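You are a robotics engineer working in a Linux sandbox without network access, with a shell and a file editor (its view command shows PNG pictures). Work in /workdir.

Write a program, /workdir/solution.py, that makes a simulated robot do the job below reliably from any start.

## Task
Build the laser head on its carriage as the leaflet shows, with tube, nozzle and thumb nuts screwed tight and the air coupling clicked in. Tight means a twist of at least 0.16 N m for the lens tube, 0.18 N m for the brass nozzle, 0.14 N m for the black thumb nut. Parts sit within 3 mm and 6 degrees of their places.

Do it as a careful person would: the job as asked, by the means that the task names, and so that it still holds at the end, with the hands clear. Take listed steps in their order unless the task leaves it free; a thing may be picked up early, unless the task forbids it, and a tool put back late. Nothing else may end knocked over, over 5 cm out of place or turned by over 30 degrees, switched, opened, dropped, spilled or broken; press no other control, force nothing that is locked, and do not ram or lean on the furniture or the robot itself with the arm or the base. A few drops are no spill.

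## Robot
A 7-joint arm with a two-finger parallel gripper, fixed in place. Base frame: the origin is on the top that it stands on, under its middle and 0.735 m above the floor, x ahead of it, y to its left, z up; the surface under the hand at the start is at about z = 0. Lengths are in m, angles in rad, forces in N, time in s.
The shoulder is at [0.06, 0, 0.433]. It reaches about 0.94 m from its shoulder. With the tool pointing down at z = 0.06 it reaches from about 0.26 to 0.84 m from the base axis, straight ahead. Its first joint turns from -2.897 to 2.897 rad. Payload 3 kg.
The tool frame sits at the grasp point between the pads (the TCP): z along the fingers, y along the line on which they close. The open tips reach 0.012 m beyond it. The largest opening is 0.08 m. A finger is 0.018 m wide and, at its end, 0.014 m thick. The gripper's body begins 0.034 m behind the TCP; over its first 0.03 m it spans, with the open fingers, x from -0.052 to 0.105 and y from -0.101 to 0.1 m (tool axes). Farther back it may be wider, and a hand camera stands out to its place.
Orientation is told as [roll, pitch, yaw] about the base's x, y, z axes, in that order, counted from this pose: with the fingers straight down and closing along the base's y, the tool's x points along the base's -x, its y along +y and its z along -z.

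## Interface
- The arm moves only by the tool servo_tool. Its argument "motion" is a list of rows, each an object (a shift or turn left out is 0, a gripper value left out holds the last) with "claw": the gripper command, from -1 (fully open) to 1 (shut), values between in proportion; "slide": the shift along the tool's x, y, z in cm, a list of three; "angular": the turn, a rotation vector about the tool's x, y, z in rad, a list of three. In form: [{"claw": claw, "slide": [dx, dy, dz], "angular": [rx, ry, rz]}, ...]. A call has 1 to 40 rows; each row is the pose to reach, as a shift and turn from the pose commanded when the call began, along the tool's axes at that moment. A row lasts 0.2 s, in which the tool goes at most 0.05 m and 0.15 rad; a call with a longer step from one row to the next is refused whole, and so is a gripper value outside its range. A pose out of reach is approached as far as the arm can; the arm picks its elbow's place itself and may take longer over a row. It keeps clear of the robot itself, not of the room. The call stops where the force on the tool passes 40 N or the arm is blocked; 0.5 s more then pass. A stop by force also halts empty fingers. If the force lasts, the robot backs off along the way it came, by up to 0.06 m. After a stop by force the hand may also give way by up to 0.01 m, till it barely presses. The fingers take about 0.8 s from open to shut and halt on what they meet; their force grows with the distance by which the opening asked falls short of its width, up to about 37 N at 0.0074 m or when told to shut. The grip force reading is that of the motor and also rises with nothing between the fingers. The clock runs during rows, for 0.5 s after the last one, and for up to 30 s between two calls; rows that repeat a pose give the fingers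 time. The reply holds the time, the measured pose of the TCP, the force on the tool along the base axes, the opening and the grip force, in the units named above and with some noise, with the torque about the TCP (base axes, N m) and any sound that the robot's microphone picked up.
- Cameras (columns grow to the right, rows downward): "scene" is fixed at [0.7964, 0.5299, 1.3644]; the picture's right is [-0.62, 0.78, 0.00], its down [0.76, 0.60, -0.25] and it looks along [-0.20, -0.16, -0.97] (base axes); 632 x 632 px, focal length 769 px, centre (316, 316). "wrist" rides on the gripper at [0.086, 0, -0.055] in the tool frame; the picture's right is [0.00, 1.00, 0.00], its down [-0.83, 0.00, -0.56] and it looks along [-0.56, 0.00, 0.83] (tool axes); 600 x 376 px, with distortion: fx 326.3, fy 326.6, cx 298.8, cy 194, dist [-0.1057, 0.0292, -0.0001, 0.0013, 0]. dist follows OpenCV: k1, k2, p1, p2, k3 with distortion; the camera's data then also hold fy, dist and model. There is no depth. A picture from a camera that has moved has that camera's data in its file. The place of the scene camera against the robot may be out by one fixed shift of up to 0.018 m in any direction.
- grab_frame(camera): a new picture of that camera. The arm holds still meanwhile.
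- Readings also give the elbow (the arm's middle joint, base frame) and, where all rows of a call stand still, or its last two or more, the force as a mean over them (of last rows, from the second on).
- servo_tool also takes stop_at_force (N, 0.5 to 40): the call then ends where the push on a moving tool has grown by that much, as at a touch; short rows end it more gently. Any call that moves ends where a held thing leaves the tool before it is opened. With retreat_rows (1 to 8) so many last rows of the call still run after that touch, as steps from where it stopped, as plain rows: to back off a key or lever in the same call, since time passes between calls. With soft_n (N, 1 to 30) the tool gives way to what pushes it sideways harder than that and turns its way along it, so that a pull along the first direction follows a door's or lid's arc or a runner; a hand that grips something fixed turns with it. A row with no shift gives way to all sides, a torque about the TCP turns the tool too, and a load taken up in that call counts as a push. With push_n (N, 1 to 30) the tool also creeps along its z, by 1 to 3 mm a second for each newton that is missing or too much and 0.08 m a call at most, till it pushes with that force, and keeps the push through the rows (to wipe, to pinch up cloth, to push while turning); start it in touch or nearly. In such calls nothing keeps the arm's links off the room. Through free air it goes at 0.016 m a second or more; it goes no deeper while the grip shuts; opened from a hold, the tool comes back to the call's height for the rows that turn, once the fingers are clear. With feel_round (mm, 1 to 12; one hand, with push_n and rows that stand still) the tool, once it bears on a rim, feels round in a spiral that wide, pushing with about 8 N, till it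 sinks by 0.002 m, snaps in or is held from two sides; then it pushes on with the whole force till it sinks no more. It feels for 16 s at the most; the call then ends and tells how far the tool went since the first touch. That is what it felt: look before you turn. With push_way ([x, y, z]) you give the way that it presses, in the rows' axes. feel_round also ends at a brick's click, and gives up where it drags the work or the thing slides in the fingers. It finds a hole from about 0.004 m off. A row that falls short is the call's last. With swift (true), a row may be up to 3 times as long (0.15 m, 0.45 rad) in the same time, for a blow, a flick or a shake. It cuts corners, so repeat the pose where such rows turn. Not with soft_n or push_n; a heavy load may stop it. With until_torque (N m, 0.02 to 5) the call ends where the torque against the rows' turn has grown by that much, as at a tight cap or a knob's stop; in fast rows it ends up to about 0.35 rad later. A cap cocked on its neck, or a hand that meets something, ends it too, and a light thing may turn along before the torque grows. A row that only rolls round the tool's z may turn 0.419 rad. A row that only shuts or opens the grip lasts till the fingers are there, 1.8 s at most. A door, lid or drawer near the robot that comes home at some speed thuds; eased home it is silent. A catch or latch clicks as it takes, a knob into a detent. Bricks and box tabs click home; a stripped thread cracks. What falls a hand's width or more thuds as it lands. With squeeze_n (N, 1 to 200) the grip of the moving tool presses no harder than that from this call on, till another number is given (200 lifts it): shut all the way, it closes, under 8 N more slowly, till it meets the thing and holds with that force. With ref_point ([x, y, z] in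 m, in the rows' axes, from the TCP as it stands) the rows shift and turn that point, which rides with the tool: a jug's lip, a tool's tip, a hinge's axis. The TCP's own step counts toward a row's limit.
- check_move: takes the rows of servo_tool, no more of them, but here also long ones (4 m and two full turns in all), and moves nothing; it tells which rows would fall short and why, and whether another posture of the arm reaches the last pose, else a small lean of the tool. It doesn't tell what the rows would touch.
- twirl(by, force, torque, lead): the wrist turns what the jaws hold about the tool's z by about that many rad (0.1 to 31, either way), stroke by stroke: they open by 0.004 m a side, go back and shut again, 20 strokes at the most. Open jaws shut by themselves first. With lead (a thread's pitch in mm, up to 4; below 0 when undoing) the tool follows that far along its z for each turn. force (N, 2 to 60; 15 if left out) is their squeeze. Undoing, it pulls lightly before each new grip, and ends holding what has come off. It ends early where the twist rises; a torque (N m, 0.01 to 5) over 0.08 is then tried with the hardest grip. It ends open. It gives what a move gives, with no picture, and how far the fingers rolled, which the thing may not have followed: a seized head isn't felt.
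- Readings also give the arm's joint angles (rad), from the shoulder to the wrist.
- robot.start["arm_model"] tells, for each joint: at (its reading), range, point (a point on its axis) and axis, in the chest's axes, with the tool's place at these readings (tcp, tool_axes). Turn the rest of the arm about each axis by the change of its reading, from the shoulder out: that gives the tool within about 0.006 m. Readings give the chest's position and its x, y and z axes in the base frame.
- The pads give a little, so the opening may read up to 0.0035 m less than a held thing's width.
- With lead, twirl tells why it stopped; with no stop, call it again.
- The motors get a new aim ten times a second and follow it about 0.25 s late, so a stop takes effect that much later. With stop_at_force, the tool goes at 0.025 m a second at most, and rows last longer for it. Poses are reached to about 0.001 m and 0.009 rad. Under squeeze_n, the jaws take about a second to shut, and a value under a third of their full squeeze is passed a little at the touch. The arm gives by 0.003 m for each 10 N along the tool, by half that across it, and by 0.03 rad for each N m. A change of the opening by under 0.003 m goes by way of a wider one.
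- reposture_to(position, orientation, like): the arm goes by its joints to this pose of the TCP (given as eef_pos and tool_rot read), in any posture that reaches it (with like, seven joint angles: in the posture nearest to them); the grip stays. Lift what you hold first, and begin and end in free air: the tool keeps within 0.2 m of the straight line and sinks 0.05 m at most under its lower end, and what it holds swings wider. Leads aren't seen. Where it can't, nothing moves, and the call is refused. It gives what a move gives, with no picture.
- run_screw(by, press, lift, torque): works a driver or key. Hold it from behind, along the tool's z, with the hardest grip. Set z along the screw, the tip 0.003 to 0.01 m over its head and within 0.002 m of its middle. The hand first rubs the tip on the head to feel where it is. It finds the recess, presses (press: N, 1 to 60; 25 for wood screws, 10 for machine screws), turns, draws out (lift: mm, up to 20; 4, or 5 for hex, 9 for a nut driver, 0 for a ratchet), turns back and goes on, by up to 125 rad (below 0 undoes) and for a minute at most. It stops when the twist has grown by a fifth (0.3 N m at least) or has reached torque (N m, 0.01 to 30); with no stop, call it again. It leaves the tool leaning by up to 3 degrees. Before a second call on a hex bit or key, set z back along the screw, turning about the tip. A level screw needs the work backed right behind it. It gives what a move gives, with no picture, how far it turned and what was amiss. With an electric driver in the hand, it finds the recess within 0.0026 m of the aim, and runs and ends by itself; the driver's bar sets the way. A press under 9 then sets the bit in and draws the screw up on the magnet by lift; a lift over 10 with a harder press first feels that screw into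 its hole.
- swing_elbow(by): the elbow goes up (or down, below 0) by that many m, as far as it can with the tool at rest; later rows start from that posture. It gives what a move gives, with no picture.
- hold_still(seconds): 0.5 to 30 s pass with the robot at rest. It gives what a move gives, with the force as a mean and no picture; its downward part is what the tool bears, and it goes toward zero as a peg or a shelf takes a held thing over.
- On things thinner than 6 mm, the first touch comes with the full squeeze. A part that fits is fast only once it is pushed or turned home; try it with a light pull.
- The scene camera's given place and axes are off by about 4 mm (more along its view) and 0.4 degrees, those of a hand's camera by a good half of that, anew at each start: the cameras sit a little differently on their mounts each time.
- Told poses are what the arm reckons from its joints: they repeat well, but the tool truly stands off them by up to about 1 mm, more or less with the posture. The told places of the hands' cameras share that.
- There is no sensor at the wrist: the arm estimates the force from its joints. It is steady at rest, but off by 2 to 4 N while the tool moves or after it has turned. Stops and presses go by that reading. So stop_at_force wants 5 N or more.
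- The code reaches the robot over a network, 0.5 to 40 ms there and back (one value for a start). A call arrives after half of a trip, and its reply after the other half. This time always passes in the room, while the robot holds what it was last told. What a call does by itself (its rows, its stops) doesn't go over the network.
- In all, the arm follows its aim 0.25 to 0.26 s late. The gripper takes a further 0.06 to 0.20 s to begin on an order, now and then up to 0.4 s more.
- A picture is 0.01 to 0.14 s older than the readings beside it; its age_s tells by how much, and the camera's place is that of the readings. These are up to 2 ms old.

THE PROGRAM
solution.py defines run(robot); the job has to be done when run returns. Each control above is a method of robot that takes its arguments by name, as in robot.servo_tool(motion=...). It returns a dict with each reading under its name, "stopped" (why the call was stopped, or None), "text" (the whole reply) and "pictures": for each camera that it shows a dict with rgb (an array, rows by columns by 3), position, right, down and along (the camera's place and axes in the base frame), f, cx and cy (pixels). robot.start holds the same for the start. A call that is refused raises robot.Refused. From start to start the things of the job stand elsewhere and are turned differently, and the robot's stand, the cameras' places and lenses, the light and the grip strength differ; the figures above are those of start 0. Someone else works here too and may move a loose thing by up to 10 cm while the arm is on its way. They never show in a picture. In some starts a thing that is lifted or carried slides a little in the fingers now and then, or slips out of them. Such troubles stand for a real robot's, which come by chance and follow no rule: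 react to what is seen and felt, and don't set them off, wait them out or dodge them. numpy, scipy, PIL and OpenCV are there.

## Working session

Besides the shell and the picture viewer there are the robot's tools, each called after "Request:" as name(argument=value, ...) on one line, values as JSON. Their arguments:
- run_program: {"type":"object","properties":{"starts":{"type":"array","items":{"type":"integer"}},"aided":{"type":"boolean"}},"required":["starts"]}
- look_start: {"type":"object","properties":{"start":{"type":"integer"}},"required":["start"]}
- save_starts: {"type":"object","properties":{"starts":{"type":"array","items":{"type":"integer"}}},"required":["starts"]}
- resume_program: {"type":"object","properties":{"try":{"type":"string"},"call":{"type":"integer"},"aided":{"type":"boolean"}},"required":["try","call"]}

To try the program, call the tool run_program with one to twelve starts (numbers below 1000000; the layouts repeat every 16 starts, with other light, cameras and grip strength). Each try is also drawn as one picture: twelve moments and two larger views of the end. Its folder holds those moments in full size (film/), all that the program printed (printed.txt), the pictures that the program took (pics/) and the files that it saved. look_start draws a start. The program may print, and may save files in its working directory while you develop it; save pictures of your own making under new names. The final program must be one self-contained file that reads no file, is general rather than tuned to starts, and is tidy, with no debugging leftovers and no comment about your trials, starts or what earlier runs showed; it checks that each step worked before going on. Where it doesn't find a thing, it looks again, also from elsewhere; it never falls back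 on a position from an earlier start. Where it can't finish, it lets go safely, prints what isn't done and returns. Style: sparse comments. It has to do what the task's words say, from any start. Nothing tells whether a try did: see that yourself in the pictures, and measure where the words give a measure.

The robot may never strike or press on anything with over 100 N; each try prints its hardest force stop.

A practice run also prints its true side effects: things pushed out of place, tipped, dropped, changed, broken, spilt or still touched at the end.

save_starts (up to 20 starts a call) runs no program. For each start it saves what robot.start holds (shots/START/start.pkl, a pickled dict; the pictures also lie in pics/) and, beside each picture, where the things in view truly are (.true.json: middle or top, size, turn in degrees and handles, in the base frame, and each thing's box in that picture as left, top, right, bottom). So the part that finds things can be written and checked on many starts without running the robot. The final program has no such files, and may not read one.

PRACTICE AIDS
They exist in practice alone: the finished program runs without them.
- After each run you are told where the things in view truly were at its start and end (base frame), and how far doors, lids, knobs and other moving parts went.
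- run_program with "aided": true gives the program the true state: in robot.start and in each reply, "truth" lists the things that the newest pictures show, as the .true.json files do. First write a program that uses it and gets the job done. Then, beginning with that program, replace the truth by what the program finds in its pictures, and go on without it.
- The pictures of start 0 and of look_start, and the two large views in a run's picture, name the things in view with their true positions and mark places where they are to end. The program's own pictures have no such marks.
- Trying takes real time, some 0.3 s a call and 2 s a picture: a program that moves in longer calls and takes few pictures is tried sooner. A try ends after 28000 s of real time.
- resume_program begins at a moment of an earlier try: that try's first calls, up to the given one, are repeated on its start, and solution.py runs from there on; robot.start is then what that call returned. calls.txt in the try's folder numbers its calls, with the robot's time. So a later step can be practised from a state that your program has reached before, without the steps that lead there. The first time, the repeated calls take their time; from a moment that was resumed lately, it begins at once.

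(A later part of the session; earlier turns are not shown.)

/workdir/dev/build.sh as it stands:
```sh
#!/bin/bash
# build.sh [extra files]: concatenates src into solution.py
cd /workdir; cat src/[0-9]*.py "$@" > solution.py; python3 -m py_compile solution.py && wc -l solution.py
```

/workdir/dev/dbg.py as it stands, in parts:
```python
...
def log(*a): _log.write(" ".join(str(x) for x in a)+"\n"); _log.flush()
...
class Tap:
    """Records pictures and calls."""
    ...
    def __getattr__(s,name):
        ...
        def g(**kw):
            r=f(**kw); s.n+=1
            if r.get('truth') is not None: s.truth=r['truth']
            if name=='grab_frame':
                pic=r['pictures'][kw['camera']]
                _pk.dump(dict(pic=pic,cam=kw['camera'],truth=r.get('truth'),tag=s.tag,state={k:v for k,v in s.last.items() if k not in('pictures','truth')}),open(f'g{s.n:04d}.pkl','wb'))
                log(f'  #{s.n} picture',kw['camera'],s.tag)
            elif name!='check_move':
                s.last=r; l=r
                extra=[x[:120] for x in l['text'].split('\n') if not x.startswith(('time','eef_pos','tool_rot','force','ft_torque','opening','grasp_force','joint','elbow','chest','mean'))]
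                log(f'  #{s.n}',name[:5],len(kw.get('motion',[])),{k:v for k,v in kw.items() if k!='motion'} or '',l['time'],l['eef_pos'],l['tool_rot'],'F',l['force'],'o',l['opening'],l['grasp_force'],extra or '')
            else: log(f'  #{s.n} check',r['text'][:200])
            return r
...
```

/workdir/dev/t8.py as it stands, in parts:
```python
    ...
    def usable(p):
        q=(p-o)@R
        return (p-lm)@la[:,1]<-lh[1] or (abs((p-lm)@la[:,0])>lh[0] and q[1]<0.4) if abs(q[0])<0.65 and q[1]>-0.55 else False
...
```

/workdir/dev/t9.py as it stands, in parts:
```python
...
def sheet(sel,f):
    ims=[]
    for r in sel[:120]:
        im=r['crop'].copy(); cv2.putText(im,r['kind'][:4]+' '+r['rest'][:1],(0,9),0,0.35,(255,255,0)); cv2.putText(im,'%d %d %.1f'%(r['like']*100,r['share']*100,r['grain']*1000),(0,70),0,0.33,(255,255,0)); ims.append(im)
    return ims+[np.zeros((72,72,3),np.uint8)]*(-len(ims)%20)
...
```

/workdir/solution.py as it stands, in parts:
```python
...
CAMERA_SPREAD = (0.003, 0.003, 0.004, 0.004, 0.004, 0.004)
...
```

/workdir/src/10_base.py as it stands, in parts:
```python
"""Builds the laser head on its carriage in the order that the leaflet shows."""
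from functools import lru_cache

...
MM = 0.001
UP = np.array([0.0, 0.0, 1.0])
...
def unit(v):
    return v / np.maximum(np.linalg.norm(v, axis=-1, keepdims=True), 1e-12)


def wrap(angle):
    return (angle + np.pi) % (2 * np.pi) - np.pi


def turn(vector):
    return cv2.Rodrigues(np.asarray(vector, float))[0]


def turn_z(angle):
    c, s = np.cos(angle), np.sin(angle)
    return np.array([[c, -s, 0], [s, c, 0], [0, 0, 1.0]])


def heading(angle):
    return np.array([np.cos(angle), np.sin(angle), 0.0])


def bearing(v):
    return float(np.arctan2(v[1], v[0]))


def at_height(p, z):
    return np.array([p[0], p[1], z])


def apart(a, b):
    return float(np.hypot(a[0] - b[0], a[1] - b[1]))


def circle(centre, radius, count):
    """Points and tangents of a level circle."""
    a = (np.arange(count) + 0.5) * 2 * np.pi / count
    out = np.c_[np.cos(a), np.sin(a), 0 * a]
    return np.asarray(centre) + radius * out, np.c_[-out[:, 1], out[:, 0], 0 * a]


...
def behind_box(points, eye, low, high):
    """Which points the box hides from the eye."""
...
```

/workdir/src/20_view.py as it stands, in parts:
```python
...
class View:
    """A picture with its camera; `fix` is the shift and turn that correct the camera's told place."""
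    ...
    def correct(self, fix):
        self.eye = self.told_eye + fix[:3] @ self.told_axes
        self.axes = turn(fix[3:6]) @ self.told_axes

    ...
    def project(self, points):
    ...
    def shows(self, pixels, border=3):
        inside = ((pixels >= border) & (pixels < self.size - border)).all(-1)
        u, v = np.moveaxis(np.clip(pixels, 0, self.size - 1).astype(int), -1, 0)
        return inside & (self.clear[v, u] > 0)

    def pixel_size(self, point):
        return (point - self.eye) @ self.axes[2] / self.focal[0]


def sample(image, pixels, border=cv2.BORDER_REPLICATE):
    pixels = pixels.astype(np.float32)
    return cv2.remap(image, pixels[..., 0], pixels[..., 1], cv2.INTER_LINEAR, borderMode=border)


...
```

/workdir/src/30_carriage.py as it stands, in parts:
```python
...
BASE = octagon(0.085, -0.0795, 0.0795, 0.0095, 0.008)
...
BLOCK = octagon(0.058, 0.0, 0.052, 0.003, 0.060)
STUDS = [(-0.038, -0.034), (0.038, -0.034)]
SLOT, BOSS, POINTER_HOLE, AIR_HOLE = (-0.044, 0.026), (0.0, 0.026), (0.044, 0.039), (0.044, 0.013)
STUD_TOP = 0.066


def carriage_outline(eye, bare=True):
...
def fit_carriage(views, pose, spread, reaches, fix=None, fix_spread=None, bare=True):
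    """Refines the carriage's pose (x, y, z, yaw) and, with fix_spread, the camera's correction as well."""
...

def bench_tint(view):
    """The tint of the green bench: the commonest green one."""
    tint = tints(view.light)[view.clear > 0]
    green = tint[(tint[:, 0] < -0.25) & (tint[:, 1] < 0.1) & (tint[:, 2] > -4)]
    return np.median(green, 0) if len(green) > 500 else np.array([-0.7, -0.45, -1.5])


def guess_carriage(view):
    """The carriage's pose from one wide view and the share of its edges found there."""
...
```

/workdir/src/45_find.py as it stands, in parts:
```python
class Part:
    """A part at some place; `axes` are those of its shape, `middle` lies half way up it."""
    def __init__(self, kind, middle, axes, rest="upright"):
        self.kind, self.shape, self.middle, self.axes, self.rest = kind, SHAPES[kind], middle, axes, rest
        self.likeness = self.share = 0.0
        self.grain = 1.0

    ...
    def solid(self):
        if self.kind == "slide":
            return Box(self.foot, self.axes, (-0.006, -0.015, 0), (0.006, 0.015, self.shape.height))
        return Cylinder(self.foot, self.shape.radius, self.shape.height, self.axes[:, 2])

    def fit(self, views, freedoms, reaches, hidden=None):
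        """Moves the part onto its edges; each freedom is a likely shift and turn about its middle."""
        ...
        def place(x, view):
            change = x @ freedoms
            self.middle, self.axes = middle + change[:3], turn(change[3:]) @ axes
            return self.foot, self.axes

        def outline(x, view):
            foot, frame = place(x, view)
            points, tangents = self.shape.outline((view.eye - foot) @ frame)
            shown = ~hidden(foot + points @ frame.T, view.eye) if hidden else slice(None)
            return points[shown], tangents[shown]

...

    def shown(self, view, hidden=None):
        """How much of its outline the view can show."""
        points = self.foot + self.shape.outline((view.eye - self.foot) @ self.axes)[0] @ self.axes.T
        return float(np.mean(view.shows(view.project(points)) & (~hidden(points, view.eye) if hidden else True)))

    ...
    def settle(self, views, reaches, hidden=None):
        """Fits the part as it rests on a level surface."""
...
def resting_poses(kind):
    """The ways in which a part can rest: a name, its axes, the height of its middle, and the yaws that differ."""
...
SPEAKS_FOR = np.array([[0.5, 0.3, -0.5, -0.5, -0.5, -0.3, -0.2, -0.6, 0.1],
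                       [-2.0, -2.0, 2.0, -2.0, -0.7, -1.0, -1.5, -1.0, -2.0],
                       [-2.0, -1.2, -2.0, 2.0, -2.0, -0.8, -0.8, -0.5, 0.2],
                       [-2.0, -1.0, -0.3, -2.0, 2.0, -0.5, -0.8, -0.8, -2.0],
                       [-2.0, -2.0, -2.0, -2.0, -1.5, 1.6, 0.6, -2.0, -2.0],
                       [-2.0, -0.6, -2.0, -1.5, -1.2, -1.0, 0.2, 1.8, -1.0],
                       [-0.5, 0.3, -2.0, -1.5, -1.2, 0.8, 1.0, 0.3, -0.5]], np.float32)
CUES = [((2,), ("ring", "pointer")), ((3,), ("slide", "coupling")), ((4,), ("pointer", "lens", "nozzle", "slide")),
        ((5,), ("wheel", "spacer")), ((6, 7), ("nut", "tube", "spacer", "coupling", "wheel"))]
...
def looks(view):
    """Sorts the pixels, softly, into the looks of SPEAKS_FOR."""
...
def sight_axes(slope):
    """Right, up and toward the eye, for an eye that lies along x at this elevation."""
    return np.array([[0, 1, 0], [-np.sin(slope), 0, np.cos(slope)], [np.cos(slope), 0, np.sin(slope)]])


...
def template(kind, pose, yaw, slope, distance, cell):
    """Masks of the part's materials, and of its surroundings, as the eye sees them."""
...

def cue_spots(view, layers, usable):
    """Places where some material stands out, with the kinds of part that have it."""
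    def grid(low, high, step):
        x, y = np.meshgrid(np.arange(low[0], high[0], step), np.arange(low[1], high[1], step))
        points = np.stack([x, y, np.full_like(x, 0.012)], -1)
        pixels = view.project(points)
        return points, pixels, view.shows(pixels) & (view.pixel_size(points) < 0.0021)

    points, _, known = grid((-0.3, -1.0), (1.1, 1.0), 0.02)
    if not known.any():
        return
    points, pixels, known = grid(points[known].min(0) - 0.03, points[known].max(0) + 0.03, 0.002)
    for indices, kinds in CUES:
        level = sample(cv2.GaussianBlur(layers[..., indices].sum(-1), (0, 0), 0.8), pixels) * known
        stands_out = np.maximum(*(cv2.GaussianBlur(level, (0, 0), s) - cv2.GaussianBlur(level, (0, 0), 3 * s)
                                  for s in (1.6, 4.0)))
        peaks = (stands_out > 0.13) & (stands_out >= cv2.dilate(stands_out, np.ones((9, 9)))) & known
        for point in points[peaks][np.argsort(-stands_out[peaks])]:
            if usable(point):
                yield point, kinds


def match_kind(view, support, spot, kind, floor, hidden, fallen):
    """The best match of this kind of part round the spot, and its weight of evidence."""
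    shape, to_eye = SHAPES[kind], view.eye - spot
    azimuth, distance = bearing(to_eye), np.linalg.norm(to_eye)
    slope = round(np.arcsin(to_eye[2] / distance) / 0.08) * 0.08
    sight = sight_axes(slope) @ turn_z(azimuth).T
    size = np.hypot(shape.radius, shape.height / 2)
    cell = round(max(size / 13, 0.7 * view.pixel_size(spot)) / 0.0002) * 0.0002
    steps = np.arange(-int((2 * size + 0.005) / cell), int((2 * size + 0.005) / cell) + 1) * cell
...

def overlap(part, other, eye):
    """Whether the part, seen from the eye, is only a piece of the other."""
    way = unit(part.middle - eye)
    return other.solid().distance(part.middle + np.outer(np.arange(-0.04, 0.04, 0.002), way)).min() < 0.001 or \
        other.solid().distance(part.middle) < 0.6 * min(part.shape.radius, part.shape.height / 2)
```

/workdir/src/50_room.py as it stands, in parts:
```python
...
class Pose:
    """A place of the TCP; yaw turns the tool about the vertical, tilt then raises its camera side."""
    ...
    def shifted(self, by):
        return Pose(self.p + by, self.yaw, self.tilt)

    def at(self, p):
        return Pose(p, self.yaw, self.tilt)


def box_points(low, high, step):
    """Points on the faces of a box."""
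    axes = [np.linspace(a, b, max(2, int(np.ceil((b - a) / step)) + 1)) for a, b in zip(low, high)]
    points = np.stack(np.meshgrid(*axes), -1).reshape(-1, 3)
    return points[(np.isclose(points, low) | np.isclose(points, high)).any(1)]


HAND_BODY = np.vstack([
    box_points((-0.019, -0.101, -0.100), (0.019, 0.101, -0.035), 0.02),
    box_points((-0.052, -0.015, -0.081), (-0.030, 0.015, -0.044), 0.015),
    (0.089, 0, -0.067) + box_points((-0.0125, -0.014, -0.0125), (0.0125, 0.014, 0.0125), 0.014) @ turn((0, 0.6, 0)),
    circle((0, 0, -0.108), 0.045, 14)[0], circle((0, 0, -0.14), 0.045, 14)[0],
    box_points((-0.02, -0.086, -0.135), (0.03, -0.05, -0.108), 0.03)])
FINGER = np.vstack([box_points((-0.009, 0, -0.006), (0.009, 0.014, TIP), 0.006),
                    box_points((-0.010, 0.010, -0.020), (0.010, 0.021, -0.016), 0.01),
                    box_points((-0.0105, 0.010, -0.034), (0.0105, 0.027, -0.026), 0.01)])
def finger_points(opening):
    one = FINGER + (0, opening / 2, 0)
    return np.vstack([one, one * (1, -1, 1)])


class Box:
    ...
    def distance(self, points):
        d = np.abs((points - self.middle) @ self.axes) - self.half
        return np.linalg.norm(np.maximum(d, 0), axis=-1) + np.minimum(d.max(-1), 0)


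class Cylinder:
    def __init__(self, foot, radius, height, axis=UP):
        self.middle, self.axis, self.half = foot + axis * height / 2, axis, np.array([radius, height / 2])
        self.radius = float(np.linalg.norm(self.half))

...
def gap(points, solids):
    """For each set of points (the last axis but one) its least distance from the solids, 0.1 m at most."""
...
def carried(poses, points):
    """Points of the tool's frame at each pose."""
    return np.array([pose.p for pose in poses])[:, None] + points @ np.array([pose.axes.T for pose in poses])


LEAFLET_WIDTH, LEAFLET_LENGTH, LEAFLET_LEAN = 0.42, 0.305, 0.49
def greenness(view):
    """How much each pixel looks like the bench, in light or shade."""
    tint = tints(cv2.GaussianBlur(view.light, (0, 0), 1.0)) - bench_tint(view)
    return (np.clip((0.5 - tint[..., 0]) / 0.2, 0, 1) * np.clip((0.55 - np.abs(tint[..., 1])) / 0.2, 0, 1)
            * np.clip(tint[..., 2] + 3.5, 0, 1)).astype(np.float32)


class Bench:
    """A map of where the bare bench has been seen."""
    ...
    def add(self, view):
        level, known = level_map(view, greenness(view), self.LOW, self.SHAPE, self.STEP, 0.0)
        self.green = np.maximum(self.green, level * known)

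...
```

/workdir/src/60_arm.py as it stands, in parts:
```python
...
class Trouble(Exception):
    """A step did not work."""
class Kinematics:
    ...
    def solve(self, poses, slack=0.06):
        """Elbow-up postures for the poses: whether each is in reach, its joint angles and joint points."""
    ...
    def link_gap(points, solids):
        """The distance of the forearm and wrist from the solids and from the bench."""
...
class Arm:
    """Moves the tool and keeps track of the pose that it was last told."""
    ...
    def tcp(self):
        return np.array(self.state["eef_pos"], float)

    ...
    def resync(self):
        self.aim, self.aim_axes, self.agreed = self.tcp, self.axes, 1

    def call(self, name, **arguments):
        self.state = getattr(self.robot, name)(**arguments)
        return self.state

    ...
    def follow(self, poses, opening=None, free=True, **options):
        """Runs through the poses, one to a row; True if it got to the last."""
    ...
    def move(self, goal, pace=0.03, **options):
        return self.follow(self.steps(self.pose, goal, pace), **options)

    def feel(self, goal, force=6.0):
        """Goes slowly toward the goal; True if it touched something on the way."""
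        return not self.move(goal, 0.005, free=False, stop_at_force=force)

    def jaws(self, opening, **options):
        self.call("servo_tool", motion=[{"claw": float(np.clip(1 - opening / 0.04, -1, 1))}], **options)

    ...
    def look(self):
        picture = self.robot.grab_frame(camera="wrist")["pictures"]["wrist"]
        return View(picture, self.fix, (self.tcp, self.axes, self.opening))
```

View /workdir/v/a.png

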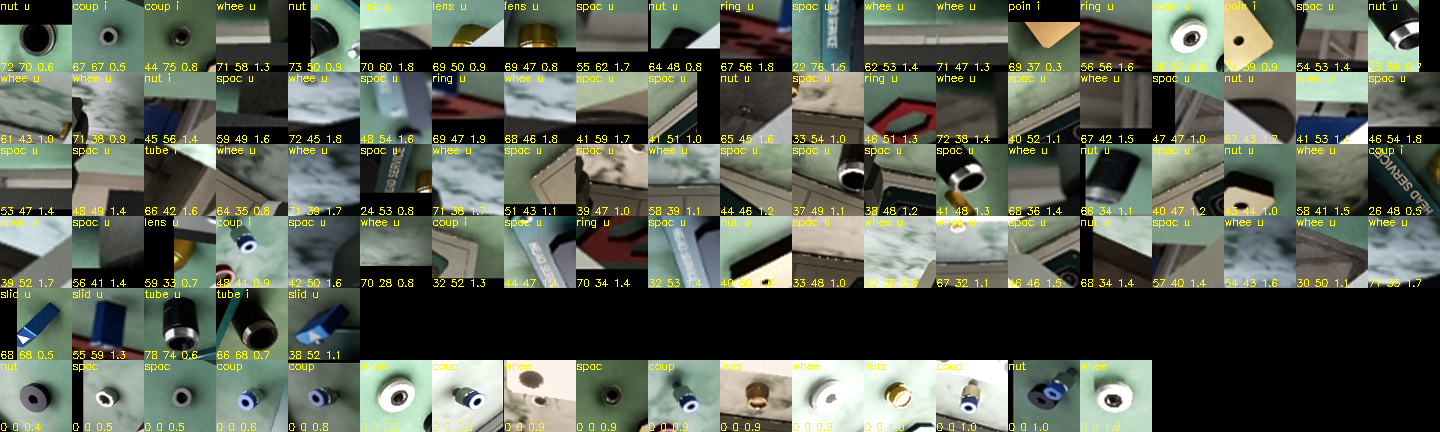

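```bash
cd /workdir && python3 - <<'E'
s=open('src/45_find.py').read()
i=s.index("def match_kind"); j=s.index("def overlap")
s=s[:i]+'''def match_kind(view, support, spot, kind, ground, fallen):
    """This kind of part round the spot: for each way of resting the best match, with its weight of evidence."""
    shape, to_eye = SHAPES[kind], view.eye - spot
    azimuth, distance = bearing(to_eye), np.linalg.norm(to_eye)
    slope = round(np.arcsin(to_eye[2] / distance) / 0.08) * 0.08
    sight = sight_axes(slope) @ turn_z(azimuth).T
    size = np.hypot(shape.radius, shape.height / 2)
    cell = round(max(size / 13, 0.7 * view.pixel_size(spot)) / 0.0002) * 0.0002
    steps = np.arange(-int((2 * size + 0.005) / cell), int((2 * size + 0.005) / cell) + 1) * cell
    plane = spot + steps[None, :, None] * sight[0] + steps[:, None, None] * sight[1]
    pixels = view.project(plane)
    shown = view.shows(pixels, 0) & ~ground.hidden(plane + 0.012 * sight[2], view.eye)
    windows = [sample(layer, pixels) * shown.astype(np.float32) for layer in support]
    best = {}
    for pose, (rest, axes, height, yaws) in enumerate(resting_poses(kind)):
        for yaw in yaws if fallen or rest != "lying" else ():
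            masks = template(kind, pose, yaw, slope, 1.3 ** round(np.log(distance) / np.log(1.3)), cell)
            score = sum(cv2.matchTemplate(windows[m], mask, cv2.TM_CCORR) for m, mask in masks)
            _, top, _, (u, v) = cv2.minMaxLoc(score)
            if top * cell ** 2 > best.get(rest, (0,))[0]:
                half = len(masks[0][1]) // 2
                middle = ground.land(view.eye, plane[v + half, u + half] - view.eye, height)
                part = Part(kind, middle, turn_z(azimuth + yaw) @ axes, rest)
                part.likeness = top / sum(mask.sum() * SPEAKS_FOR[m].max() for m, mask in masks)
                best[rest] = (top * cell ** 2, part)
    return [match for match in best.values() if match[0] > 0.75 * max(other[0] for other in best.values())]


def find_parts(view, ground, fallen=False, expected=()):
    """The parts that the view shows, each with how well its colours and edges agree."""
    layers = looks(view)
    support = [np.ascontiguousarray(layer) for layer in np.moveaxis(layers @ SPEAKS_FOR.T, -1, 0)]
    spots = [(part.middle, [part.kind]) for part in expected if view.shows(view.project(part.middle))]
    spots += [(ground.land(view.eye, spot - view.eye, 0.012), kinds) for spot, kinds in cue_spots(view, layers)]
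    matches, tried = [], []
    for spot, kinds in spots:
        if not ground.may_hold(spot, fallen) or ground.hidden(spot + 0.004 * UP, view.eye):
            continue
        for kind in kinds:
            if any(other == kind and apart(spot, place) < 0.6 * SHAPES[kind].radius for other, place in tried):
                continue
            tried.append((kind, spot))
            for weight, part in match_kind(view, support, spot, kind, ground, fallen):
                if part.likeness > 0.2 and ground.may_hold(part.middle, fallen):
                    part.grain = view.pixel_size(part.middle)
                    if part.settle([view], (4, 3, 2, 2) if part.grain < MM else (2, 2), ground.hidden).trust > 0.5:
                        matches.append((weight * part.share * (1.0 if part.rest == "upright" else 0.88), part))
    parts = []
    for _, part in sorted(matches, key=lambda match: -match[0]):
        if not any(overlap(part, other, view.eye) for other in parts):
            parts.append(part)
    return parts


'''+s[j:]
s=s.replace("def cue_spots(view, layers, usable):","def cue_spots(view, layers):").replace('''            if usable(point):
                yield point, kinds''','''            yield point, kinds''')
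s=s.replace('''    way = unit(part.middle - eye)
    return other.solid().distance(part.middle + np.outer(np.arange(-0.04, 0.04, 0.002), way)).min() < 0.001 or \\
        other.solid().distance(part.middle) < 0.6 * min(part.shape.radius, part.shape.height / 2)
''','''    line = part.middle + np.outer(np.arange(-0.04, 0.04, 0.002), unit(part.middle - eye))
    return other.solid().distance(line).min() < 0.001 or collide(part, other)


def collide(part, other):
    return other.solid().distance(part.middle) < 0.6 * min(part.shape.radius, part.shape.height / 2)
''')
s=s.replace("self.likeness = self.share = 0.0","self.likeness = self.share = self.votes = 0.0")
open('src/45_find.py','w').write(s)

s=open('src/50_room.py').read()
s=s.replace('''    def at(self, p):
        return Pose(p, self.yaw, self.tilt)
''','''    def at(self, p):
        return Pose(p, self.yaw, self.tilt)

    def back(self, distance):
        return self.shifted(-distance * self.axes[:, 2])
''')
s=s.replace('''        return np.linalg.norm(np.maximum(d, 0), axis=-1) + np.minimum(d.max(-1), 0)


class Cylinder''','''        return np.linalg.norm(np.maximum(d, 0), axis=-1) + np.minimum(d.max(-1), 0)

    def hides(self, points, eye):
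        return behind_box((points - self.middle) @ self.axes, (eye - self.middle) @ self.axes, -self.half, self.half)


class Cylinder''')
open('src/50_room.py','w').write(s)

s=open('src/30_carriage.py').read()
s=s.replace('''def bench_tint(view):''','''def lock_on_carriage(view, pose, steps):
    """The carriage's pose as this view alone has it, sought so many steps to each side of the given one."""
    shifts = sorted(np.ndindex(2 * steps + 1, 2 * steps + 1), key=lambda s: np.hypot(s[0] - steps, s[1] - steps))
    best = (pose, 0.0)
    for shift in shifts:
        start = pose + np.r_[0.007 * (np.array(shift) - steps), 0, 0]
        found, (share,) = fit_carriage([view], start, (0.01, 0.01, 0.005, 0.03), (8, 5, 3, 3, 2, 2))
        best = max(best, (found, share), key=lambda fit: fit[1])
        if share > 0.8:
            break
    return best


def reconcile(views, sightings):
    """The carriage's pose and the camera's correction that agree with the corners as each view shows them."""
    def misses(x):
        for view in views:
            view.correct(x[4:])
        off = [view.project(carriage_corners(x)) - seen for view, seen in zip(views, sightings)]
        return np.r_[np.ravel(off), x[4:] / CAMERA_SPREAD, x[2] / 0.0001]

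    return lambda pose, fix: optimize.least_squares(misses, np.r_[pose, fix], x_scale=0.001).x


def carriage_corners(pose):
    return pose[:3] + np.vstack([BASE, BLOCK])[::2] @ turn_z(pose[3]).T


def bench_tint(view):''')
s=s.replace("def reconcile(views, sightings):","def reconcile(views, sightings, pose, fix):").replace("    return lambda pose, fix: optimize.least_squares(misses, np.r_[pose, fix], x_scale=0.001).x","    x = optimize.least_squares(misses, np.r_[pose, fix], x_scale=0.001).x\n    misses(x)\n    return x[:4], x[4:]")
s=s.replace("STUD_TOP = 0.066\n","STUD_TOP = 0.066\nCAMERA_SPREAD = np.array([0.003, 0.003, 0.004, 0.004, 0.004, 0.004])\n")
open('src/30_carriage.py','w').write(s)
E
cat > src/70_cell.py <<'E'

# ---------------------------------------------------------------- what stands where, and the ways between

CAMERA_AT, CAMERA_WAY = np.array([0.086, 0, -0.055]), np.array([-0.56, 0, 0.83])
ROBOT_STAND = Box(np.zeros(3), np.eye(3), (-0.25, -0.132, 0.069), (0.151, 0.212, 0.101))
ROBOT_TRUNK = [Cylinder(np.array([0.06, 0, 0.1]), 0.07, 0.4), Cylinder(np.array([0.02, 0.04, 0]), 0.11, 0.07)]
PLATFORMS = [((-0.058, 0, 0), (0.058, 0.052, 0.06)), ((-0.064, -0.056, 0), (0.064, 0.058, 0.034)),
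             ((0.173, 0.074, 0), (0.269, 0.118, 0.016)), ((-0.085, -0.0795, 0), (0.085, 0.0795, 0.008))]
OVER_PARTS = 0.05


class Ground:
    """The fixed things: the carriage, the drilled block beside it and the leaflet behind it."""

    def __init__(self, pose, bench):
        self.origin, self.yaw, self.frame = at_height(pose, 0), pose[3], turn_z(pose[3])
        self.platforms = [Box(self.origin, self.frame, low, high) for low, high in PLATFORMS]
        self.posts = [Cylinder(self.spot(BOSS, 0), 0.011, 0.068)]
        self.posts += [Cylinder(self.spot(stud, 0), 0.004, STUD_TOP) for stud in STUDS]
        self.fitted = []
        self.find_leaflet(bench)

    def find_leaflet(self, bench):
        foot, frame, score = bench.find_leaflet(self.origin, self.frame)
        leaning, half = frame @ turn((-LEAFLET_LEAN, 0, 0)), LEAFLET_WIDTH / 2 + 0.008
        self.leaflet_known = score > 0.75
        self.sheet = Box(foot, leaning, (-half, 0, -0.01), (half, 0.1, LEAFLET_LENGTH))
        doubt = Box(foot, leaning, (-half - 0.15, 0, -0.01), (half + 0.15, 0.1, LEAFLET_LENGTH))
        self.wall = Box(foot, frame, (-2, 0.19, -1), (2, 1, 1.5))
        self.tall = [self.sheet if self.leaflet_known else doubt, self.wall]

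    def spot(self, xy, z):
        return self.origin + self.frame @ (xy[0], xy[1], z)

    def solids(self):
        fitted = [part.solid() for part in self.fitted]
        return [ROBOT_STAND] + ROBOT_TRUNK + self.tall + self.platforms + self.posts + fitted

    def hidden(self, points, eye):
        return np.any([box.hides(points, eye) for box in self.platforms + [ROBOT_STAND, self.sheet]], 0)

    def level(self, point):
        """The height of the surface under the point."""
        tops = [2 * box.half[2] for box in self.platforms if box.distance(at_height(point, 0.004)) < 0]
        return max(tops, default=0.0)

    def land(self, eye, way, height):
        """Where a line of sight first comes to that height over a surface."""
        for top in [2 * box.half[2] for box in self.platforms] + [0.0]:
            point = eye + way * (top + height - eye[2]) / min(way[2], -1e-6)
            if self.level(point) >= top:
                break
        return point

    def may_hold(self, point, fallen):
        """Whether a loose part can be there."""
        x, y, _ = (point - self.origin) @ self.frame
        if abs(x) > 0.7 or y < -0.6 or min(self.sheet.distance(point), self.wall.distance(point)) < 0:
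            return False
        if not fallen:
            return self.level(point) < 0.01
        return all(solid.distance(point) > 0.003 for solid in self.posts + [part.solid() for part in self.fitted])


class Cell:
    """The robot at its bench: it finds things and gets about."""

    def __init__(self, robot):
        self.robot, self.arm, self.bench = robot, Arm(robot), Bench()
        self.ground, self.sightings, self.fallen = None, [], False
        self.load = np.zeros((0, 3))

    @property
    def parts(self):
        """The loose parts, the surest first; of two readings of one thing, the better backed."""
        parts = []
        for part in sorted(self.sightings, key=lambda part: -part.votes):
            if part.votes > 0.12 and not any(collide(part, other) or collide(other, part) for other in parts):
                parts.append(part)
        return parts

    def forget(self, part):
        self.sightings = [other for other in self.sightings if not (collide(part, other) or collide(other, part))]

    def note(self, view):
        """Brings the map up to date with the view; returns the parts that it shows."""
        found = find_parts(view, self.ground, self.fallen, self.parts)
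        green, kept = greenness(view), []
        for part in found:
            part.votes = part.trust - 0.55
        for old in self.sightings:
            same = [part for part in found if (part.kind, part.rest) == (old.kind, old.rest)
                    and np.linalg.norm(part.middle - old.middle) < 0.004 + 3 * max(part.grain, old.grain)]
            if same:
                same[0].votes = old.votes = min(old.votes + max(same[0].votes, 0), 1.5)
                if same[0].trust > old.trust - 0.2:
                    continue
                found.remove(same[0])
            elif view.pixel_size(old.middle) < 1.3 * MM and old.shown(view, self.ground.hidden) > 0.9:
                bare = sample(green, view.project(old.outline(view.eye, 0.85))[None]).mean() > 0.9
                old.votes -= 2.0 if bare else 0.3
            kept.append(old)
        self.sightings = [part for part in kept + found if part.votes > 0]
        return found

    def solids(self, without=None):
        return self.ground.solids() + [part.solid() for part in self.parts if not (without and collide(part, without))]

    def room(self, poses, opening, without=None, load=None):
        """For each pose the least distance of the hand and its load from the things around."""
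        solids = self.solids(without)
        low = np.vstack([finger_points(opening), self.load if load is None else load])
        body = carried(poses, HAND_BODY)
        return np.minimum(np.minimum(gap(body, solids), body[..., 2].min(1)), gap(carried(poses, low), solids))

    def reachable(self, poses, slack=0.06):
        ok, _, points = self.arm.kin.solve(poses, slack)
        return ok & (self.arm.kin.link_gap(points, self.ground.tall) > 0.004)

    def routes(self, start, goal, pace):
        """Ways from the start to the goal that pass over the loose parts, the lowest and straightest first."""
        arm = self.arm
        hanging = np.vstack([finger_points(0.02), self.load])
        lowest = carried([start, goal], hanging)[..., 2].min(1)
        hub = arm.kin.shoulder + 0.5 * heading(arm.kin.azimuth(self.ground.spot((0, -0.12), 0)))
        if apart(start.p, goal.p) < 0.02 and abs(wrap(start.yaw - goal.yaw)) + abs(start.tilt - goal.tilt) < 0.4:
            yield arm.steps(start, goal, pace)
        for by_hub in (False, True):
            for height in (OVER_PARTS, 0.08, 0.11, 0.15, 0.22, 0.32):
                for backward in (False, True) if start.tilt or goal.tilt else (False,):
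                    rises = np.maximum(height - lowest, 0)
                    stops = [pose.back(rise / np.cos(pose.tilt)) if backward else pose.shifted(rise * UP)
                             for pose, rise in zip((start, goal), rises)]
                    if by_hub:
                        z = max(stop.p[2] for stop in stops)
                        stops[1:1] = [Pose(at_height(hub, z), arm.kin.twist(stop) + arm.kin.azimuth(hub), stop.tilt)
                                      for stop in stops]
                    poses, stops = [], [start] + stops + [goal]
                    for a, b in zip(stops, stops[1:]):
                        if np.linalg.norm(a.p - b.p) + abs(wrap(a.yaw - b.yaw)) + abs(a.tilt - b.tilt) > 1e-5:
                            poses += arm.steps(a, b, pace, swing=True) + [b]
                    yield poses

    def route(self, goal, opening, pace):
        start = self.arm.pose
        wanted = min(0.014, self.room([start, goal], opening).min() - 0.001)
        best = (-1.0, None)
        for poses in self.routes(start, goal, pace):
            room = self.room(poses + [a.at((a.p + b.p) / 2) for a, b in zip(poses, poses[1:])], opening).min()
            if room > best[0] and self.reachable(poses, 0.0).all():
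                best = (room, poses)
                if room >= wanted:
                    return poses
        if best[0] < min(wanted, 0.004):
            raise Trouble("there is no clear way")
        return best[1]

    def travel(self, goal, opening=None, pace=0.04):
        """Goes to the goal through free air."""
        arm = self.arm
        width = max(arm.opening, opening or 0)
        for _ in range(2):
            if arm.follow(self.route(goal, width, pace), opening):
                if abs(arm.state["joint angles"][2]) > 0.45 and self.room([goal], width)[0] > 0.02:
                    arm.call("swing_elbow", by=0.2)
                return
            if arm.state["stopped"]:
                raise Trouble(f"a move was stopped ({arm.state['stopped']})")
        raise Trouble("a pose was out of reach")

    def in_sight(self, eyes, point, without=None):
        line = point + np.linspace(0.06, 1, 40)[:, None] * (eyes[:, None] - point)
        return gap(line, self.solids(without)) > 0

    def outlook(self, point, distance, without=None, avoid=()):
        """A near pose from which the hand's camera sees the point, from another side than the avoided eyes."""
        arm, options = self.arm, []
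        for tilt in (0.3, 0.0, -0.3, 0.55, -0.6):
            for yaw in arm.kin.azimuth(point) + np.radians(np.arange(-105, 200, 15)):
                axes = Pose(point, yaw, tilt).axes
                for far, aside in ((1.0, 0.0), (1.3, 0.0), (1.3, 0.3), (1.3, -0.3)):
                    eye = point - far * distance * axes @ turn((0, -aside, 0)) @ CAMERA_WAY
                    pose = Pose(eye - axes @ CAMERA_AT, yaw, tilt)
                    cost = 0.3 * abs(arm.kin.twist(pose) - arm.kin.twist(arm.pose)) + 2 * abs(tilt - 0.2)
                    cost += 3 * (far - 1) + 2 * abs(aside)
                    cost += sum(20 * max(0, unit(eye - point) @ unit(other - point) - 0.8) for other in avoid)
                    if pose.p[2] > OVER_PARTS + 0.015:
                        options.append((cost, pose, eye))
        options.sort(key=lambda option: option[0])
        for first in range(0, len(options), 50):
            _, poses, eyes = zip(*options[first:first + 50])
            good = self.reachable(poses, 0.12) & (self.room(poses, 0.08) > 0.015)
            good &= self.in_sight(np.array(eyes), point + 0.004 * UP, without)
            if good.any():
                return poses[good.argmax()]
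        return None

    def look_at(self, point, distance, without=None, avoid=()):
        """A view of the point, or None if the camera cannot be brought to it."""
        pose = self.outlook(point, distance, without, avoid)
        if pose is None:
            return None
        try:
            self.travel(pose, 0.08)
        except Trouble:
            return None
        return self.arm.look()

    def sweep(self, near, distance, views):
        """Views of the bench that the given ones do not show well, the nearest places first."""
        ground, views = self.ground, list(views)
        x, y = np.meshgrid(np.arange(-0.51, 0.52, 0.03), np.arange(-0.42, 0.31, 0.03))
        cells = ground.origin + np.stack([x, y, 0 * x + 0.01], -1) @ ground.frame.T
        reach = np.linalg.norm((cells - self.arm.kin.shoulder)[..., :2], axis=-1)
        unseen = (reach < 0.88) & (gap(cells[..., None, :], ground.tall + ground.platforms[:3]) > 0.008)
        unseen &= ROBOT_STAND.distance(cells + 0.075 * UP) > 0
        weight = np.exp(-np.linalg.norm(cells - near, axis=-1) / 0.15)
        while True:
            for view in views:
                sharp = view.pixel_size(cells) < distance / 230
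                unseen &= ~(sharp & view.shows(view.project(cells), 25) & ~ground.hidden(cells, view.eye))
            if not unseen.any():
                return
            worth = ndimage.gaussian_filter(unseen * weight, 8 * distance) * unseen
            target = np.unravel_index(worth.argmax(), worth.shape)
            unseen &= np.linalg.norm(cells - cells[target], axis=-1) > 0.045
            view = self.look_at(cells[target], distance)
            views = [view] if view else []
            yield from views

    def find_carriage(self):
        """Finds the carriage roughly; the arm gives way and looks itself if the fixed camera does not show it."""
        arm, scene = self.arm, View(self.robot.start["pictures"]["scene"])
        pose, share = guess_carriage(scene)
        self.bench.add(scene)
        for azimuth in (0.0, 0.8, -0.8, 1.4, -1.4):
            if share > 0.6:
                break
            high = arm.pose.at(at_height(arm.tcp, max(0.4, arm.tcp[2])))
            goal = Pose(at_height(arm.kin.shoulder + 0.33 * heading(azimuth), 0.42), azimuth, 0.1)
            arm.follow(arm.steps(arm.pose, high) + arm.steps(high, goal, swing=True))
            scene = View(self.robot.grab_frame(camera="scene")["pictures"]["scene"])
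            self.bench.add(scene)
            pose, share = max((guess_carriage(scene), guess_carriage(arm.look()), (pose, share)), key=lambda g: g[1])
        if share < 0.5:
            raise Trouble("the carriage was not found")
        self.ground = Ground(pose, self.bench)
        return scene

    def calibrate(self, scene):
        """Measures the carriage from all round, and with it the error of the hand's camera."""
        arm, views, corners = self.arm, [], []
        pose = rough = np.r_[self.ground.origin, self.ground.yaw]
        twists = [-90, 0, 90, 180][::1 if arm.kin.twist(arm.pose) < np.pi / 4 else -1]
        for count, twist in enumerate(twists + [135, 45, -45]):
            if len(views) == 4:
                break
            yaw = arm.kin.azimuth(pose[:3]) + np.radians(twist)
            eye = (0.21 if count else 0.25) * CAMERA_WAY + (0, 0.055 * (-1) ** count, 0)
            goal = Pose(at_height(pose, 0.035) - Pose(pose[:3], yaw).axes @ (eye + CAMERA_AT), yaw)
            if self.room([goal], 0.08)[0] < 0.02:
                continue
            self.travel(goal, 0.08)
            view = arm.look()
            seen, share = lock_on_carriage(view, pose, 2 if views else 3)
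            if share > 0.55:
                views.append(view)
                corners.append(view.project(carriage_corners(seen)))
                pose, arm.fix = reconcile(views, corners, pose, arm.fix)
        x, shares = fit_carriage(views, pose, (0.01, 0.01, 0.0001, 0.03), (3, 2, 2, 2), arm.fix, CAMERA_SPREAD)
        if len(views) < 3 or min(shares) < 0.5:
            raise Trouble("the carriage was not seen clearly")
        pose, arm.fix = x[:4], x[4:]
        seen, _ = fit_carriage([scene], rough, (0.01, 0.01, 0.008, 0.02), (4, 3, 2, 2))
        scene.correct(np.r_[scene.told_axes @ (pose[:3] - seen[:3]), 0, 0, 0])
        self.bench = Bench()
        for view in views + [scene]:
            self.bench.add(view)
        self.ground = Ground(pose, self.bench)
        return views

    def survey(self, kinds):
        """Measures the fixed things and maps the parts."""
        views = self.calibrate(self.find_carriage())
        for view in views:
            self.note(view)
        for view in self.sweep(self.ground.origin, 0.3, views):
            self.bench.add(view)
            self.ground.find_leaflet(self.bench)
            self.note(view)
            sure = [part.kind for part in self.parts if part.votes > 0.3]
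            if self.ground.leaflet_known and all(sure.count(kind) >= kinds.count(kind) for kind in kinds):
                break
E
python3 - <<'E'
s=open('/workdir/src/45_find.py').read()
s=s.replace('''    def shown(self, view, hidden=None):
        """How much of its outline the view can show."""
        points = self.foot + self.shape.outline((view.eye - self.foot) @ self.axes)[0] @ self.axes.T
''','''    def outline(self, eye, scale=1.0):
        points = self.foot + self.shape.outline((eye - self.foot) @ self.axes)[0] @ self.axes.T
        return self.middle + scale * (points - self.middle)

    def shown(self, view, hidden=None):
        """How much of its outline the view can show."""
        points = self.outline(view.eye)
''')
open('/workdir/src/45_find.py','w').write(s)
E
cat > src/80_hand.py <<'E'

# ---------------------------------------------------------------- picking up and putting down

# For each kind: the TCP's height over the foot of an upright part, and the stretch of it that the pads can hold.
GRIPS = {"spacer": (13.7, 0, 10), "wheel": (13.7, 3, 8.5), "nut": (14.5, 4, 13), "pointer": (32, 0, 34),
         "coupling": (27, 10.5, 24), "slide": (33, 0, 36), "tube": (30, 4, 28), "lens": (19, 0, 15),
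         "ring": (13.7, 0, 8.5), "nozzle": (14.5, 0, 15)}
SQUEEZE, STAND_OFF = 30, 0.055
Grip = namedtuple("Grip", "pose width opening")


class Dropped(Trouble):
    """The part is no longer in the fingers."""


def headroom(tilt):
    """How high the TCP has to be for the hand to clear a level surface."""
    down = -Pose(np.zeros(3), 0, tilt).axes[2]
    return max((FINGER @ down).max() + 0.0015, (HAND_BODY @ down).max() + 0.004)


def width_across(part, way):
    if part.kind == "slide":
        return 0.012 if abs(part.axes[:, 0] @ way) > 0.7 else 0.030
    return 0.0165 if part.kind == "lens" and part.rest == "upright" else 2 * part.shape.radius


def hull_points(part):
    if part.kind == "slide":
        points = box_points((-0.006, -0.015, 0), (0.006, 0.015, part.shape.height), 0.008)
    else:
        points = np.vstack([circle((0, 0, z * MM), r * MM, 12)[0]
                            for z0, z1, r0, r1, _ in part.shape.bands for z, r in ((z0, r0), (z1, r1))])
    return part.foot + points @ part.axes.T


class Hand(Cell):
    """Handles the parts. `held` is the one in the fingers, in the tool's frame."""

    def __init__(self, robot):
        super().__init__(robot)
        self.held, self.held_opening, self.failed = None, 0.0, []

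    def locate(self, kind):
        """The part of this kind that is surest on the map; the bench is searched if there is none."""
        def known():
            parts = [part for part in self.parts if part.kind == kind]
            return max(parts, key=lambda part: min(part.votes, 0.6) - 0.2 * apart(part.middle, near), default=None)

        near = self.arm.tcp * (1, 1, 0)
        for distance in (0.22, 0.3, 0.16):
            views = self.sweep(near, distance, [])
            while not known() and (view := next(views, None)):
                self.note(view)
            if known():
                return known()
            self.fallen = True
        raise Trouble(f"no {kind} was found")

    def grip_poses(self, part, tilt):
        if part.kind == "slide":
            yaws = bearing(part.axes[:, 0]) + np.arange(4) * np.pi / 2
        else:
            yaws = self.arm.pose.yaw + np.radians(np.arange(0, 360, 12))
        height = max(GRIPS[part.kind][0] * MM, headroom(tilt))
        return [Pose(part.foot + height * UP, yaw, tilt) for yaw in yaws]

    def best_grip(self, part, poses):
        """Of the poses, the one that is in reach, clear of other things, and shows the part on the way in."""
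        arm, best = self.arm, (-np.inf, None)
        ready = [pose.back(STAND_OFF) for pose in poses]
        good = self.reachable(poses) & self.reachable(ready) & (self.room(ready, 0.05) > 0.004)
        seen = self.in_sight(carried(ready, CAMERA_AT[None])[:, 0], part.middle, part)
        for pose, in_view in zip(compress(poses, good), seen[good]):
            width = width_across(part, pose.axes[:, 1])
            for play in (0.012, 0.006):
                way_in = [pose.back(d) for d in (0, 0.012, 0.025, 0.04)]
                room = self.room(way_in, width + play, part).min()
                merit = 200 * min(room, 0.008) + 60 * play + 2 * in_view - 8 * width
                merit -= 0.3 * abs(arm.kin.twist(pose) - arm.kin.twist(arm.pose))
                merit -= sum(apart(pose.p, other.p) < 0.01 and abs(wrap(pose.yaw - other.yaw)) < 0.6
                             for other in self.failed)
                if room > 0.0012 and merit > best[0]:
                    best = (merit, Grip(pose, width, width + play))
        return best[1]

    def choose_grip(self, part):
        for size in (0.0, 0.2, 0.35, 0.5, 0.62, 0.72, 0.82):
            grip = self.best_grip(part, [pose for tilt in {size, -size} for pose in self.grip_poses(part, tilt)])
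            if grip:
                return grip
        raise Trouble(f"the {part.kind} cannot be gripped where it is")

    def pick(self, kind):
        """Closes the fingers on a part of this kind, after a last look at it from near."""
        arm = self.arm
        for _ in range(10):
            part = self.locate(kind)
            grip = self.choose_grip(part)
            self.travel(grip.pose.back(STAND_OFF), grip.opening)
            seen = [other for other in self.note(arm.look()) if other.kind == kind and other.trust > 0.65
                    and other.rest == part.rest and apart(other.middle, part.middle) < 0.012]
            if not seen:
                self.failed.append(grip.pose)
                part.votes -= 0.3
                continue
            part, planned = seen[0], grip
            grip = self.choose_grip(part)
            if abs(wrap(grip.pose.yaw - planned.pose.yaw)) + abs(grip.pose.tilt - planned.pose.tilt) > 0.3:
                continue
            if not arm.move(grip.pose.back(0.04), opening=grip.opening) or arm.feel(grip.pose, 8):
                self.failed.append(grip.pose)
                arm.move(arm.pose.back(0.04))
                continue
            arm.jaws(0, squeeze_n=SQUEEZE)
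            if -0.0045 < arm.opening - grip.width < 0.0015:
                return self.take(part)
            self.failed.append(grip.pose)
            arm.jaws(grip.opening)
            arm.move(grip.pose.back(STAND_OFF))
        raise Trouble(f"the {kind} could not be picked up")

    def take(self, part):
        """Notes how the part sits in the fingers, which have squared it to the pads."""
        arm, axes = self.arm, self.arm.axes.T @ part.axes
        lengthwise, closing = unit(axes[:, 2] * (1, 0, 1)), np.array([0, 1.0, 0])
        across = max((closing, -closing, np.cross(closing, lengthwise), np.cross(lengthwise, closing)),
                     key=lambda way: way @ axes[:, 0])
        middle = (part.middle - arm.tcp) @ arm.axes * (1, 0, 1)
        self.hold(Part(part.kind, middle, np.c_[across, np.cross(lengthwise, across), lengthwise], part.rest))
        self.held_opening = arm.opening
        self.forget(part)

    def hold(self, part):
        self.held, self.load = part, hull_points(part) if part else np.zeros((0, 3))

    def held_now(self):
        arm = self.arm
        return Part(self.held.kind, arm.tcp + arm.axes @ self.held.middle, arm.axes @ self.held.axes, self.held.rest)

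    def check_fingers(self):
        arm = self.arm
        if arm.opening < self.held_opening - 0.005 or arm.state["grasp_force"] < 3:
            kind, self.fallen = self.held.kind, True
            self.hold(None)
            raise Dropped(f"the {kind} left the fingers")

    def carry(self, goal):
        try:
            self.travel(goal, pace=0.03)
        finally:
            self.check_fingers()

    @property
    def upright_tilt(self):
        """The tool's tilt at which the held part stands upright."""
        axis = self.held.axes[:, 2]
        return float(np.arctan2(axis[0], -axis[2]))

    def holding_at(self, foot, yaw):
        """The tool's pose that has the held part upright with its foot at that place."""
        pose = Pose(foot, yaw, self.upright_tilt)
        return pose.shifted(-pose.axes @ self.held.foot)

    def measure_hold(self):
        """How far the part lies along the pads from where it is thought to be, and how well it shows."""
        view, part, axes = self.arm.look(), self.held_now(), self.arm.axes
        before = part.middle
        part.fit([view], [(*0.002 * axes[:, 0], 0, 0, 0), (*0.0005 * axes[:, 1], 0, 0, 0)], (6, 4, 3, 2, 2))
        return (part.middle - before) @ axes, part.share

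    def free_place(self, tilt, height):
        """A near pose for putting something down on bare bench where the hand can come straight down on it."""
        arm = self.arm
        x, y = np.meshgrid(np.arange(-0.45, 0.46, 0.03), np.arange(-0.39, 0.1, 0.03))
        spots = self.ground.origin + np.c_[x.ravel(), y.ravel(), 0 * x.ravel()] @ self.ground.frame.T
        reach = np.linalg.norm((spots - arm.kin.shoulder)[:, :2], axis=1)
        bare = self.bench.at(spots[:, None] + circle((0, 0, 0), 0.05, 8)[0]).min(1) > 0.6
        clear = gap(spots[:, None] + 0.01 * UP, self.solids())
        good = bare & (reach > 0.34) & (reach < 0.72) & (clear > 0.04)
        cost = np.linalg.norm(spots - arm.tcp, axis=1) - 4 * np.minimum(clear, 0.08)
        for spot in spots[good][np.argsort(cost[good])][:25]:
            poses = [Pose(spot + height * UP, arm.pose.yaw + by, tilt) for by in np.radians(np.arange(0, 360, 15))]
            poses.sort(key=lambda pose: abs(arm.kin.twist(pose) - arm.kin.twist(arm.pose)))
            above = [pose.shifted(OVER_PARTS * UP) for pose in poses]
            fits = self.reachable(poses, 0.12) & self.reachable(above, 0.12)
            fits &= self.room(poses, self.held_opening + 0.016) > min(0.02, height + 0.0035 - headroom(tilt))
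            fits &= self.room([pose.back(STAND_OFF) for pose in poses], self.held_opening + 0.016) > 0.015
            if fits.any():
                return poses[fits.argmax()]
        raise Trouble("there is no free place on the bench")

    def put_down(self, tilt, rest):
        """Sets the held part on the bench with the tool at that tilt, and draws back."""
        arm = self.arm
        hangs = -(self.load @ Pose(np.zeros(3), 0, tilt).axes[2]).min()
        goal = self.free_place(tilt, max(hangs, headroom(tilt)))
        self.carry(goal.shifted(0.012 * UP))
        arm.feel(goal.shifted(-0.001 * UP), 5)
        part = self.held_now()
        part.rest, part.votes, part.grain = rest, 0.5, 0.002
        self.let_go(0.012)
        arm.move(arm.pose.back(STAND_OFF))
        self.sightings.append(part)

    def let_go(self, play):
        self.arm.jaws(self.held_opening + play)
        self.hold(None)

    def fetch(self, kind):
        """Ends holding a part of this kind upright, from straight above."""
        for _ in range(6):
            self.pick(kind)
            if abs(self.upright_tilt) < 0.05:
                return
            self.put_down(self.upright_tilt, "upright")
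        raise Trouble(f"the {kind} could not be gripped from above")
E
cat > src/90_job.py <<'E'

# ---------------------------------------------------------------- the job

# entry: the height of the part's foot where it meets its place; start: where a push or a turn has to take over;
# seat: where it ends; torque: the twist asked for at a thread.
Step = namedtuple("Step", "name kind xy entry start seat torque")
SIDES = (("left", STUDS[0]), ("right", STUDS[1]))
STEPS = [Step(f"{side} spacer", "spacer", xy, 0.066, 0.034, 0.034, 0) for side, xy in SIDES]
STEPS += [Step(f"{side} wheel", "wheel", xy, 0.066, 0.044, 0.044, 0) for side, xy in SIDES]
STEPS += [Step(f"{side} thumb nut", "nut", xy, 0.066, 0.062, 0.0555, 0.2) for side, xy in SIDES]
STEPS += [Step("air coupling", "coupling", AIR_HOLE, 0.060, 0.055, 0.050, 0),
          Step("pointer", "pointer", POINTER_HOLE, 0.060, 0.042, 0.042, 0),
          Step("mirror slide", "slide", SLOT, 0.060, 0.042, 0.042, 0),
          Step("lens tube", "tube", BOSS, 0.068, 0.064, 0.060, 0.22),
          Step("lens", "lens", BOSS, 0.096, 0.090, 0.090, 0),
          Step("seal ring", "ring", BOSS, 0.105, 0.096, 0.096, 0),
          Step("nozzle", "nozzle", BOSS, 0.105, 0.092, 0.088, 0.24)]
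PITCH = 1.0


class Job(Hand):
    def placing_yaw(self, step):
        arm, ground = self.arm, self.ground
        if step.kind == "slide":
            yaws = [ground.yaw - bearing(Pose(np.zeros(3), 0, self.upright_tilt).axes @ self.held.axes[:, 0])]
        else:
            yaws = ground.yaw + np.radians(np.arange(0, 360, 10))
        poses = [self.holding_at(ground.spot(step.xy, step.start), yaw) for yaw in yaws]
        room = self.room(poses, self.held_opening + 0.008, load=np.zeros((0, 3)))
        turning = np.array([abs(arm.kin.twist(pose) - arm.kin.twist(arm.pose)) for pose in poses])
        merit = 200 * np.minimum(room, 0.008) - 0.3 * turning - 10 * ~self.reachable(poses, 0.15)
        return yaws[merit.argmax()]

    def insert(self, step):
        """Lowers the held part into its place as far as it goes by itself."""
        arm, yaw = self.arm, self.placing_yaw(step)

        def at(z):
            return self.holding_at(self.ground.spot(step.xy, z), yaw)

        self.carry(at(step.entry + 0.012))
        log('HOLD', step.name, *self.measure_hold())
        arm.move(at(step.entry + 0.002), 0.005)
        log('OFF', (self.held_now().foot - self.ground.spot(step.xy, 0)) @ arm.axes * 1000)
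        touched = arm.feel(at(step.start - 0.003), 6)
        log('DOWN', touched, (self.held_now().foot - self.ground.spot(step.xy, 0)) @ arm.axes * 1000)
        self.check_fingers()

    def screw(self, step):
        arm, turned = self.arm, 0.0
        for _ in range(6):
            reply = arm.call("twirl", by=31, force=15, torque=step.torque, lead=PITCH)
            turned += reply["fingers rolled"]
            if "rose to the torque" in reply["text"]:
                break
        arm.resync()
        log('TURNED', turned)

    def click(self, step):
        self.arm.call("servo_tool", motion=[{}] * 10, push_n=15)
        self.arm.resync()
        log('CLICK', (self.held_now().foot - self.ground.spot(step.xy, 0)) * 1000)

    def install(self, step):
        arm = self.arm
        self.fetch(step.kind)
        self.insert(step)
        if step.torque:
            self.screw(step)
            self.hold(None)
        else:
            if step.kind == "coupling":
                self.click(step)
            self.let_go(0.008)
        arm.move(arm.pose.shifted(STAND_OFF * UP))
        part = Part(step.kind, self.ground.spot(step.xy, step.seat + SHAPES[step.kind].height / 2), self.ground.frame)
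        view = arm.look()
        seen = Part(part.kind, part.middle, part.axes).fit([view], np.diag([0.0003, 0.0003, 0.003, 0, 0, 0])[:3], (8, 5, 3, 2, 2), self.ground.hidden)
        log('SEAT', step.name, (seen.middle - part.middle) * 1000, seen.share)
        self.ground.fitted.append(part)


def run(robot):
    job = Job(robot)
    job.survey([step.kind for step in STEPS])
    for step in STEPS:
        job.install(step)
E
sed -i 's/^from functools import lru_cache$/from collections import namedtuple\nfrom functools import lru_cache\nfrom itertools import compress/' src/10_base.py
cat > dev/main.py <<'E'

def truth_of(robot,kind=None):
    N={'steel spacer':'spacer','white guide wheel':'wheel','black thumb nut':'nut','red dot pointer':'pointer','air coupling':'coupling','blue mirror slide':'slide','lens tube':'tube','mounted lens':'lens','red seal ring':'ring','brass nozzle':'nozzle'}
    return [(N[t['name']],t['centre'],t['tilt'],t['yaw']) for t in (robot.truth or []) if t['name'] in N and kind in (None,N[t['name']])]
def _wrap(cls,name,before=None,after=None):
    f=getattr(cls,name)
    def g(self,*a,**k):
        if before: before(self,*a,**k)
        try: r=f(self,*a,**k)
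        except Trouble as e:
            log('  !',name,type(e).__name__,e); raise
        if after: after(self,r,*a,**k)
        return r
    setattr(cls,name,g)
def _ps(ps): return ' '.join('%s%s(%.3f %.3f t%.2f v%.2f)'%(p.kind,'' if p.rest=='upright' else '/'+p.rest,p.middle[0],p.middle[1],p.trust,p.votes) for p in ps)
def _inst(s,step): s.robot.tag=step.name; log('STEP',step.name,'call',s.robot.n)
def _save(s):
    _pk.dump(dict(fix=s.arm.fix,scene_fix=np.zeros(6),origin=s.ground.origin,frame=s.ground.frame,ground=_pk_ground(s.ground),green=s.bench.green),open('cal.pkl','wb'))
def _pk_ground(g): return (g.origin,g.yaw)
def _surv(s,r,*a): log('MAP',s.ground.origin,np.degrees(s.ground.yaw),s.arm.fix,s.ground.leaflet_known,_ps(s.parts)); _save(s)
_wrap(Job,'install',_inst)
_wrap(Cell,'survey',None,_surv)
_wrap(Cell,'note',None,lambda s,r,*a:log('  saw',_ps(r)))
_wrap(Cell,'travel')
_wrap(Hand,'choose_grip',None,lambda s,r,p:log('  grip',p.kind,r.pose.p,'tw %.0f tilt %.2f open %.3f'%(np.degrees(s.arm.kin.twist(r.pose)),r.pose.tilt,r.opening)))
_wrap(Hand,'take',None,lambda s,r,p:log('TOOK',p.kind,p.middle,s.held.middle*1000,'open',s.held_opening,truth_of(s.robot,p.kind)))
_run=run
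def run(robot):
    t=Tap(robot)
    try: _run(t)
    finally: log('END cpu',_tm.process_time())
E
dev/build.sh dev/dbg.py dev/main.py
```

```text
1630 solution.py
```

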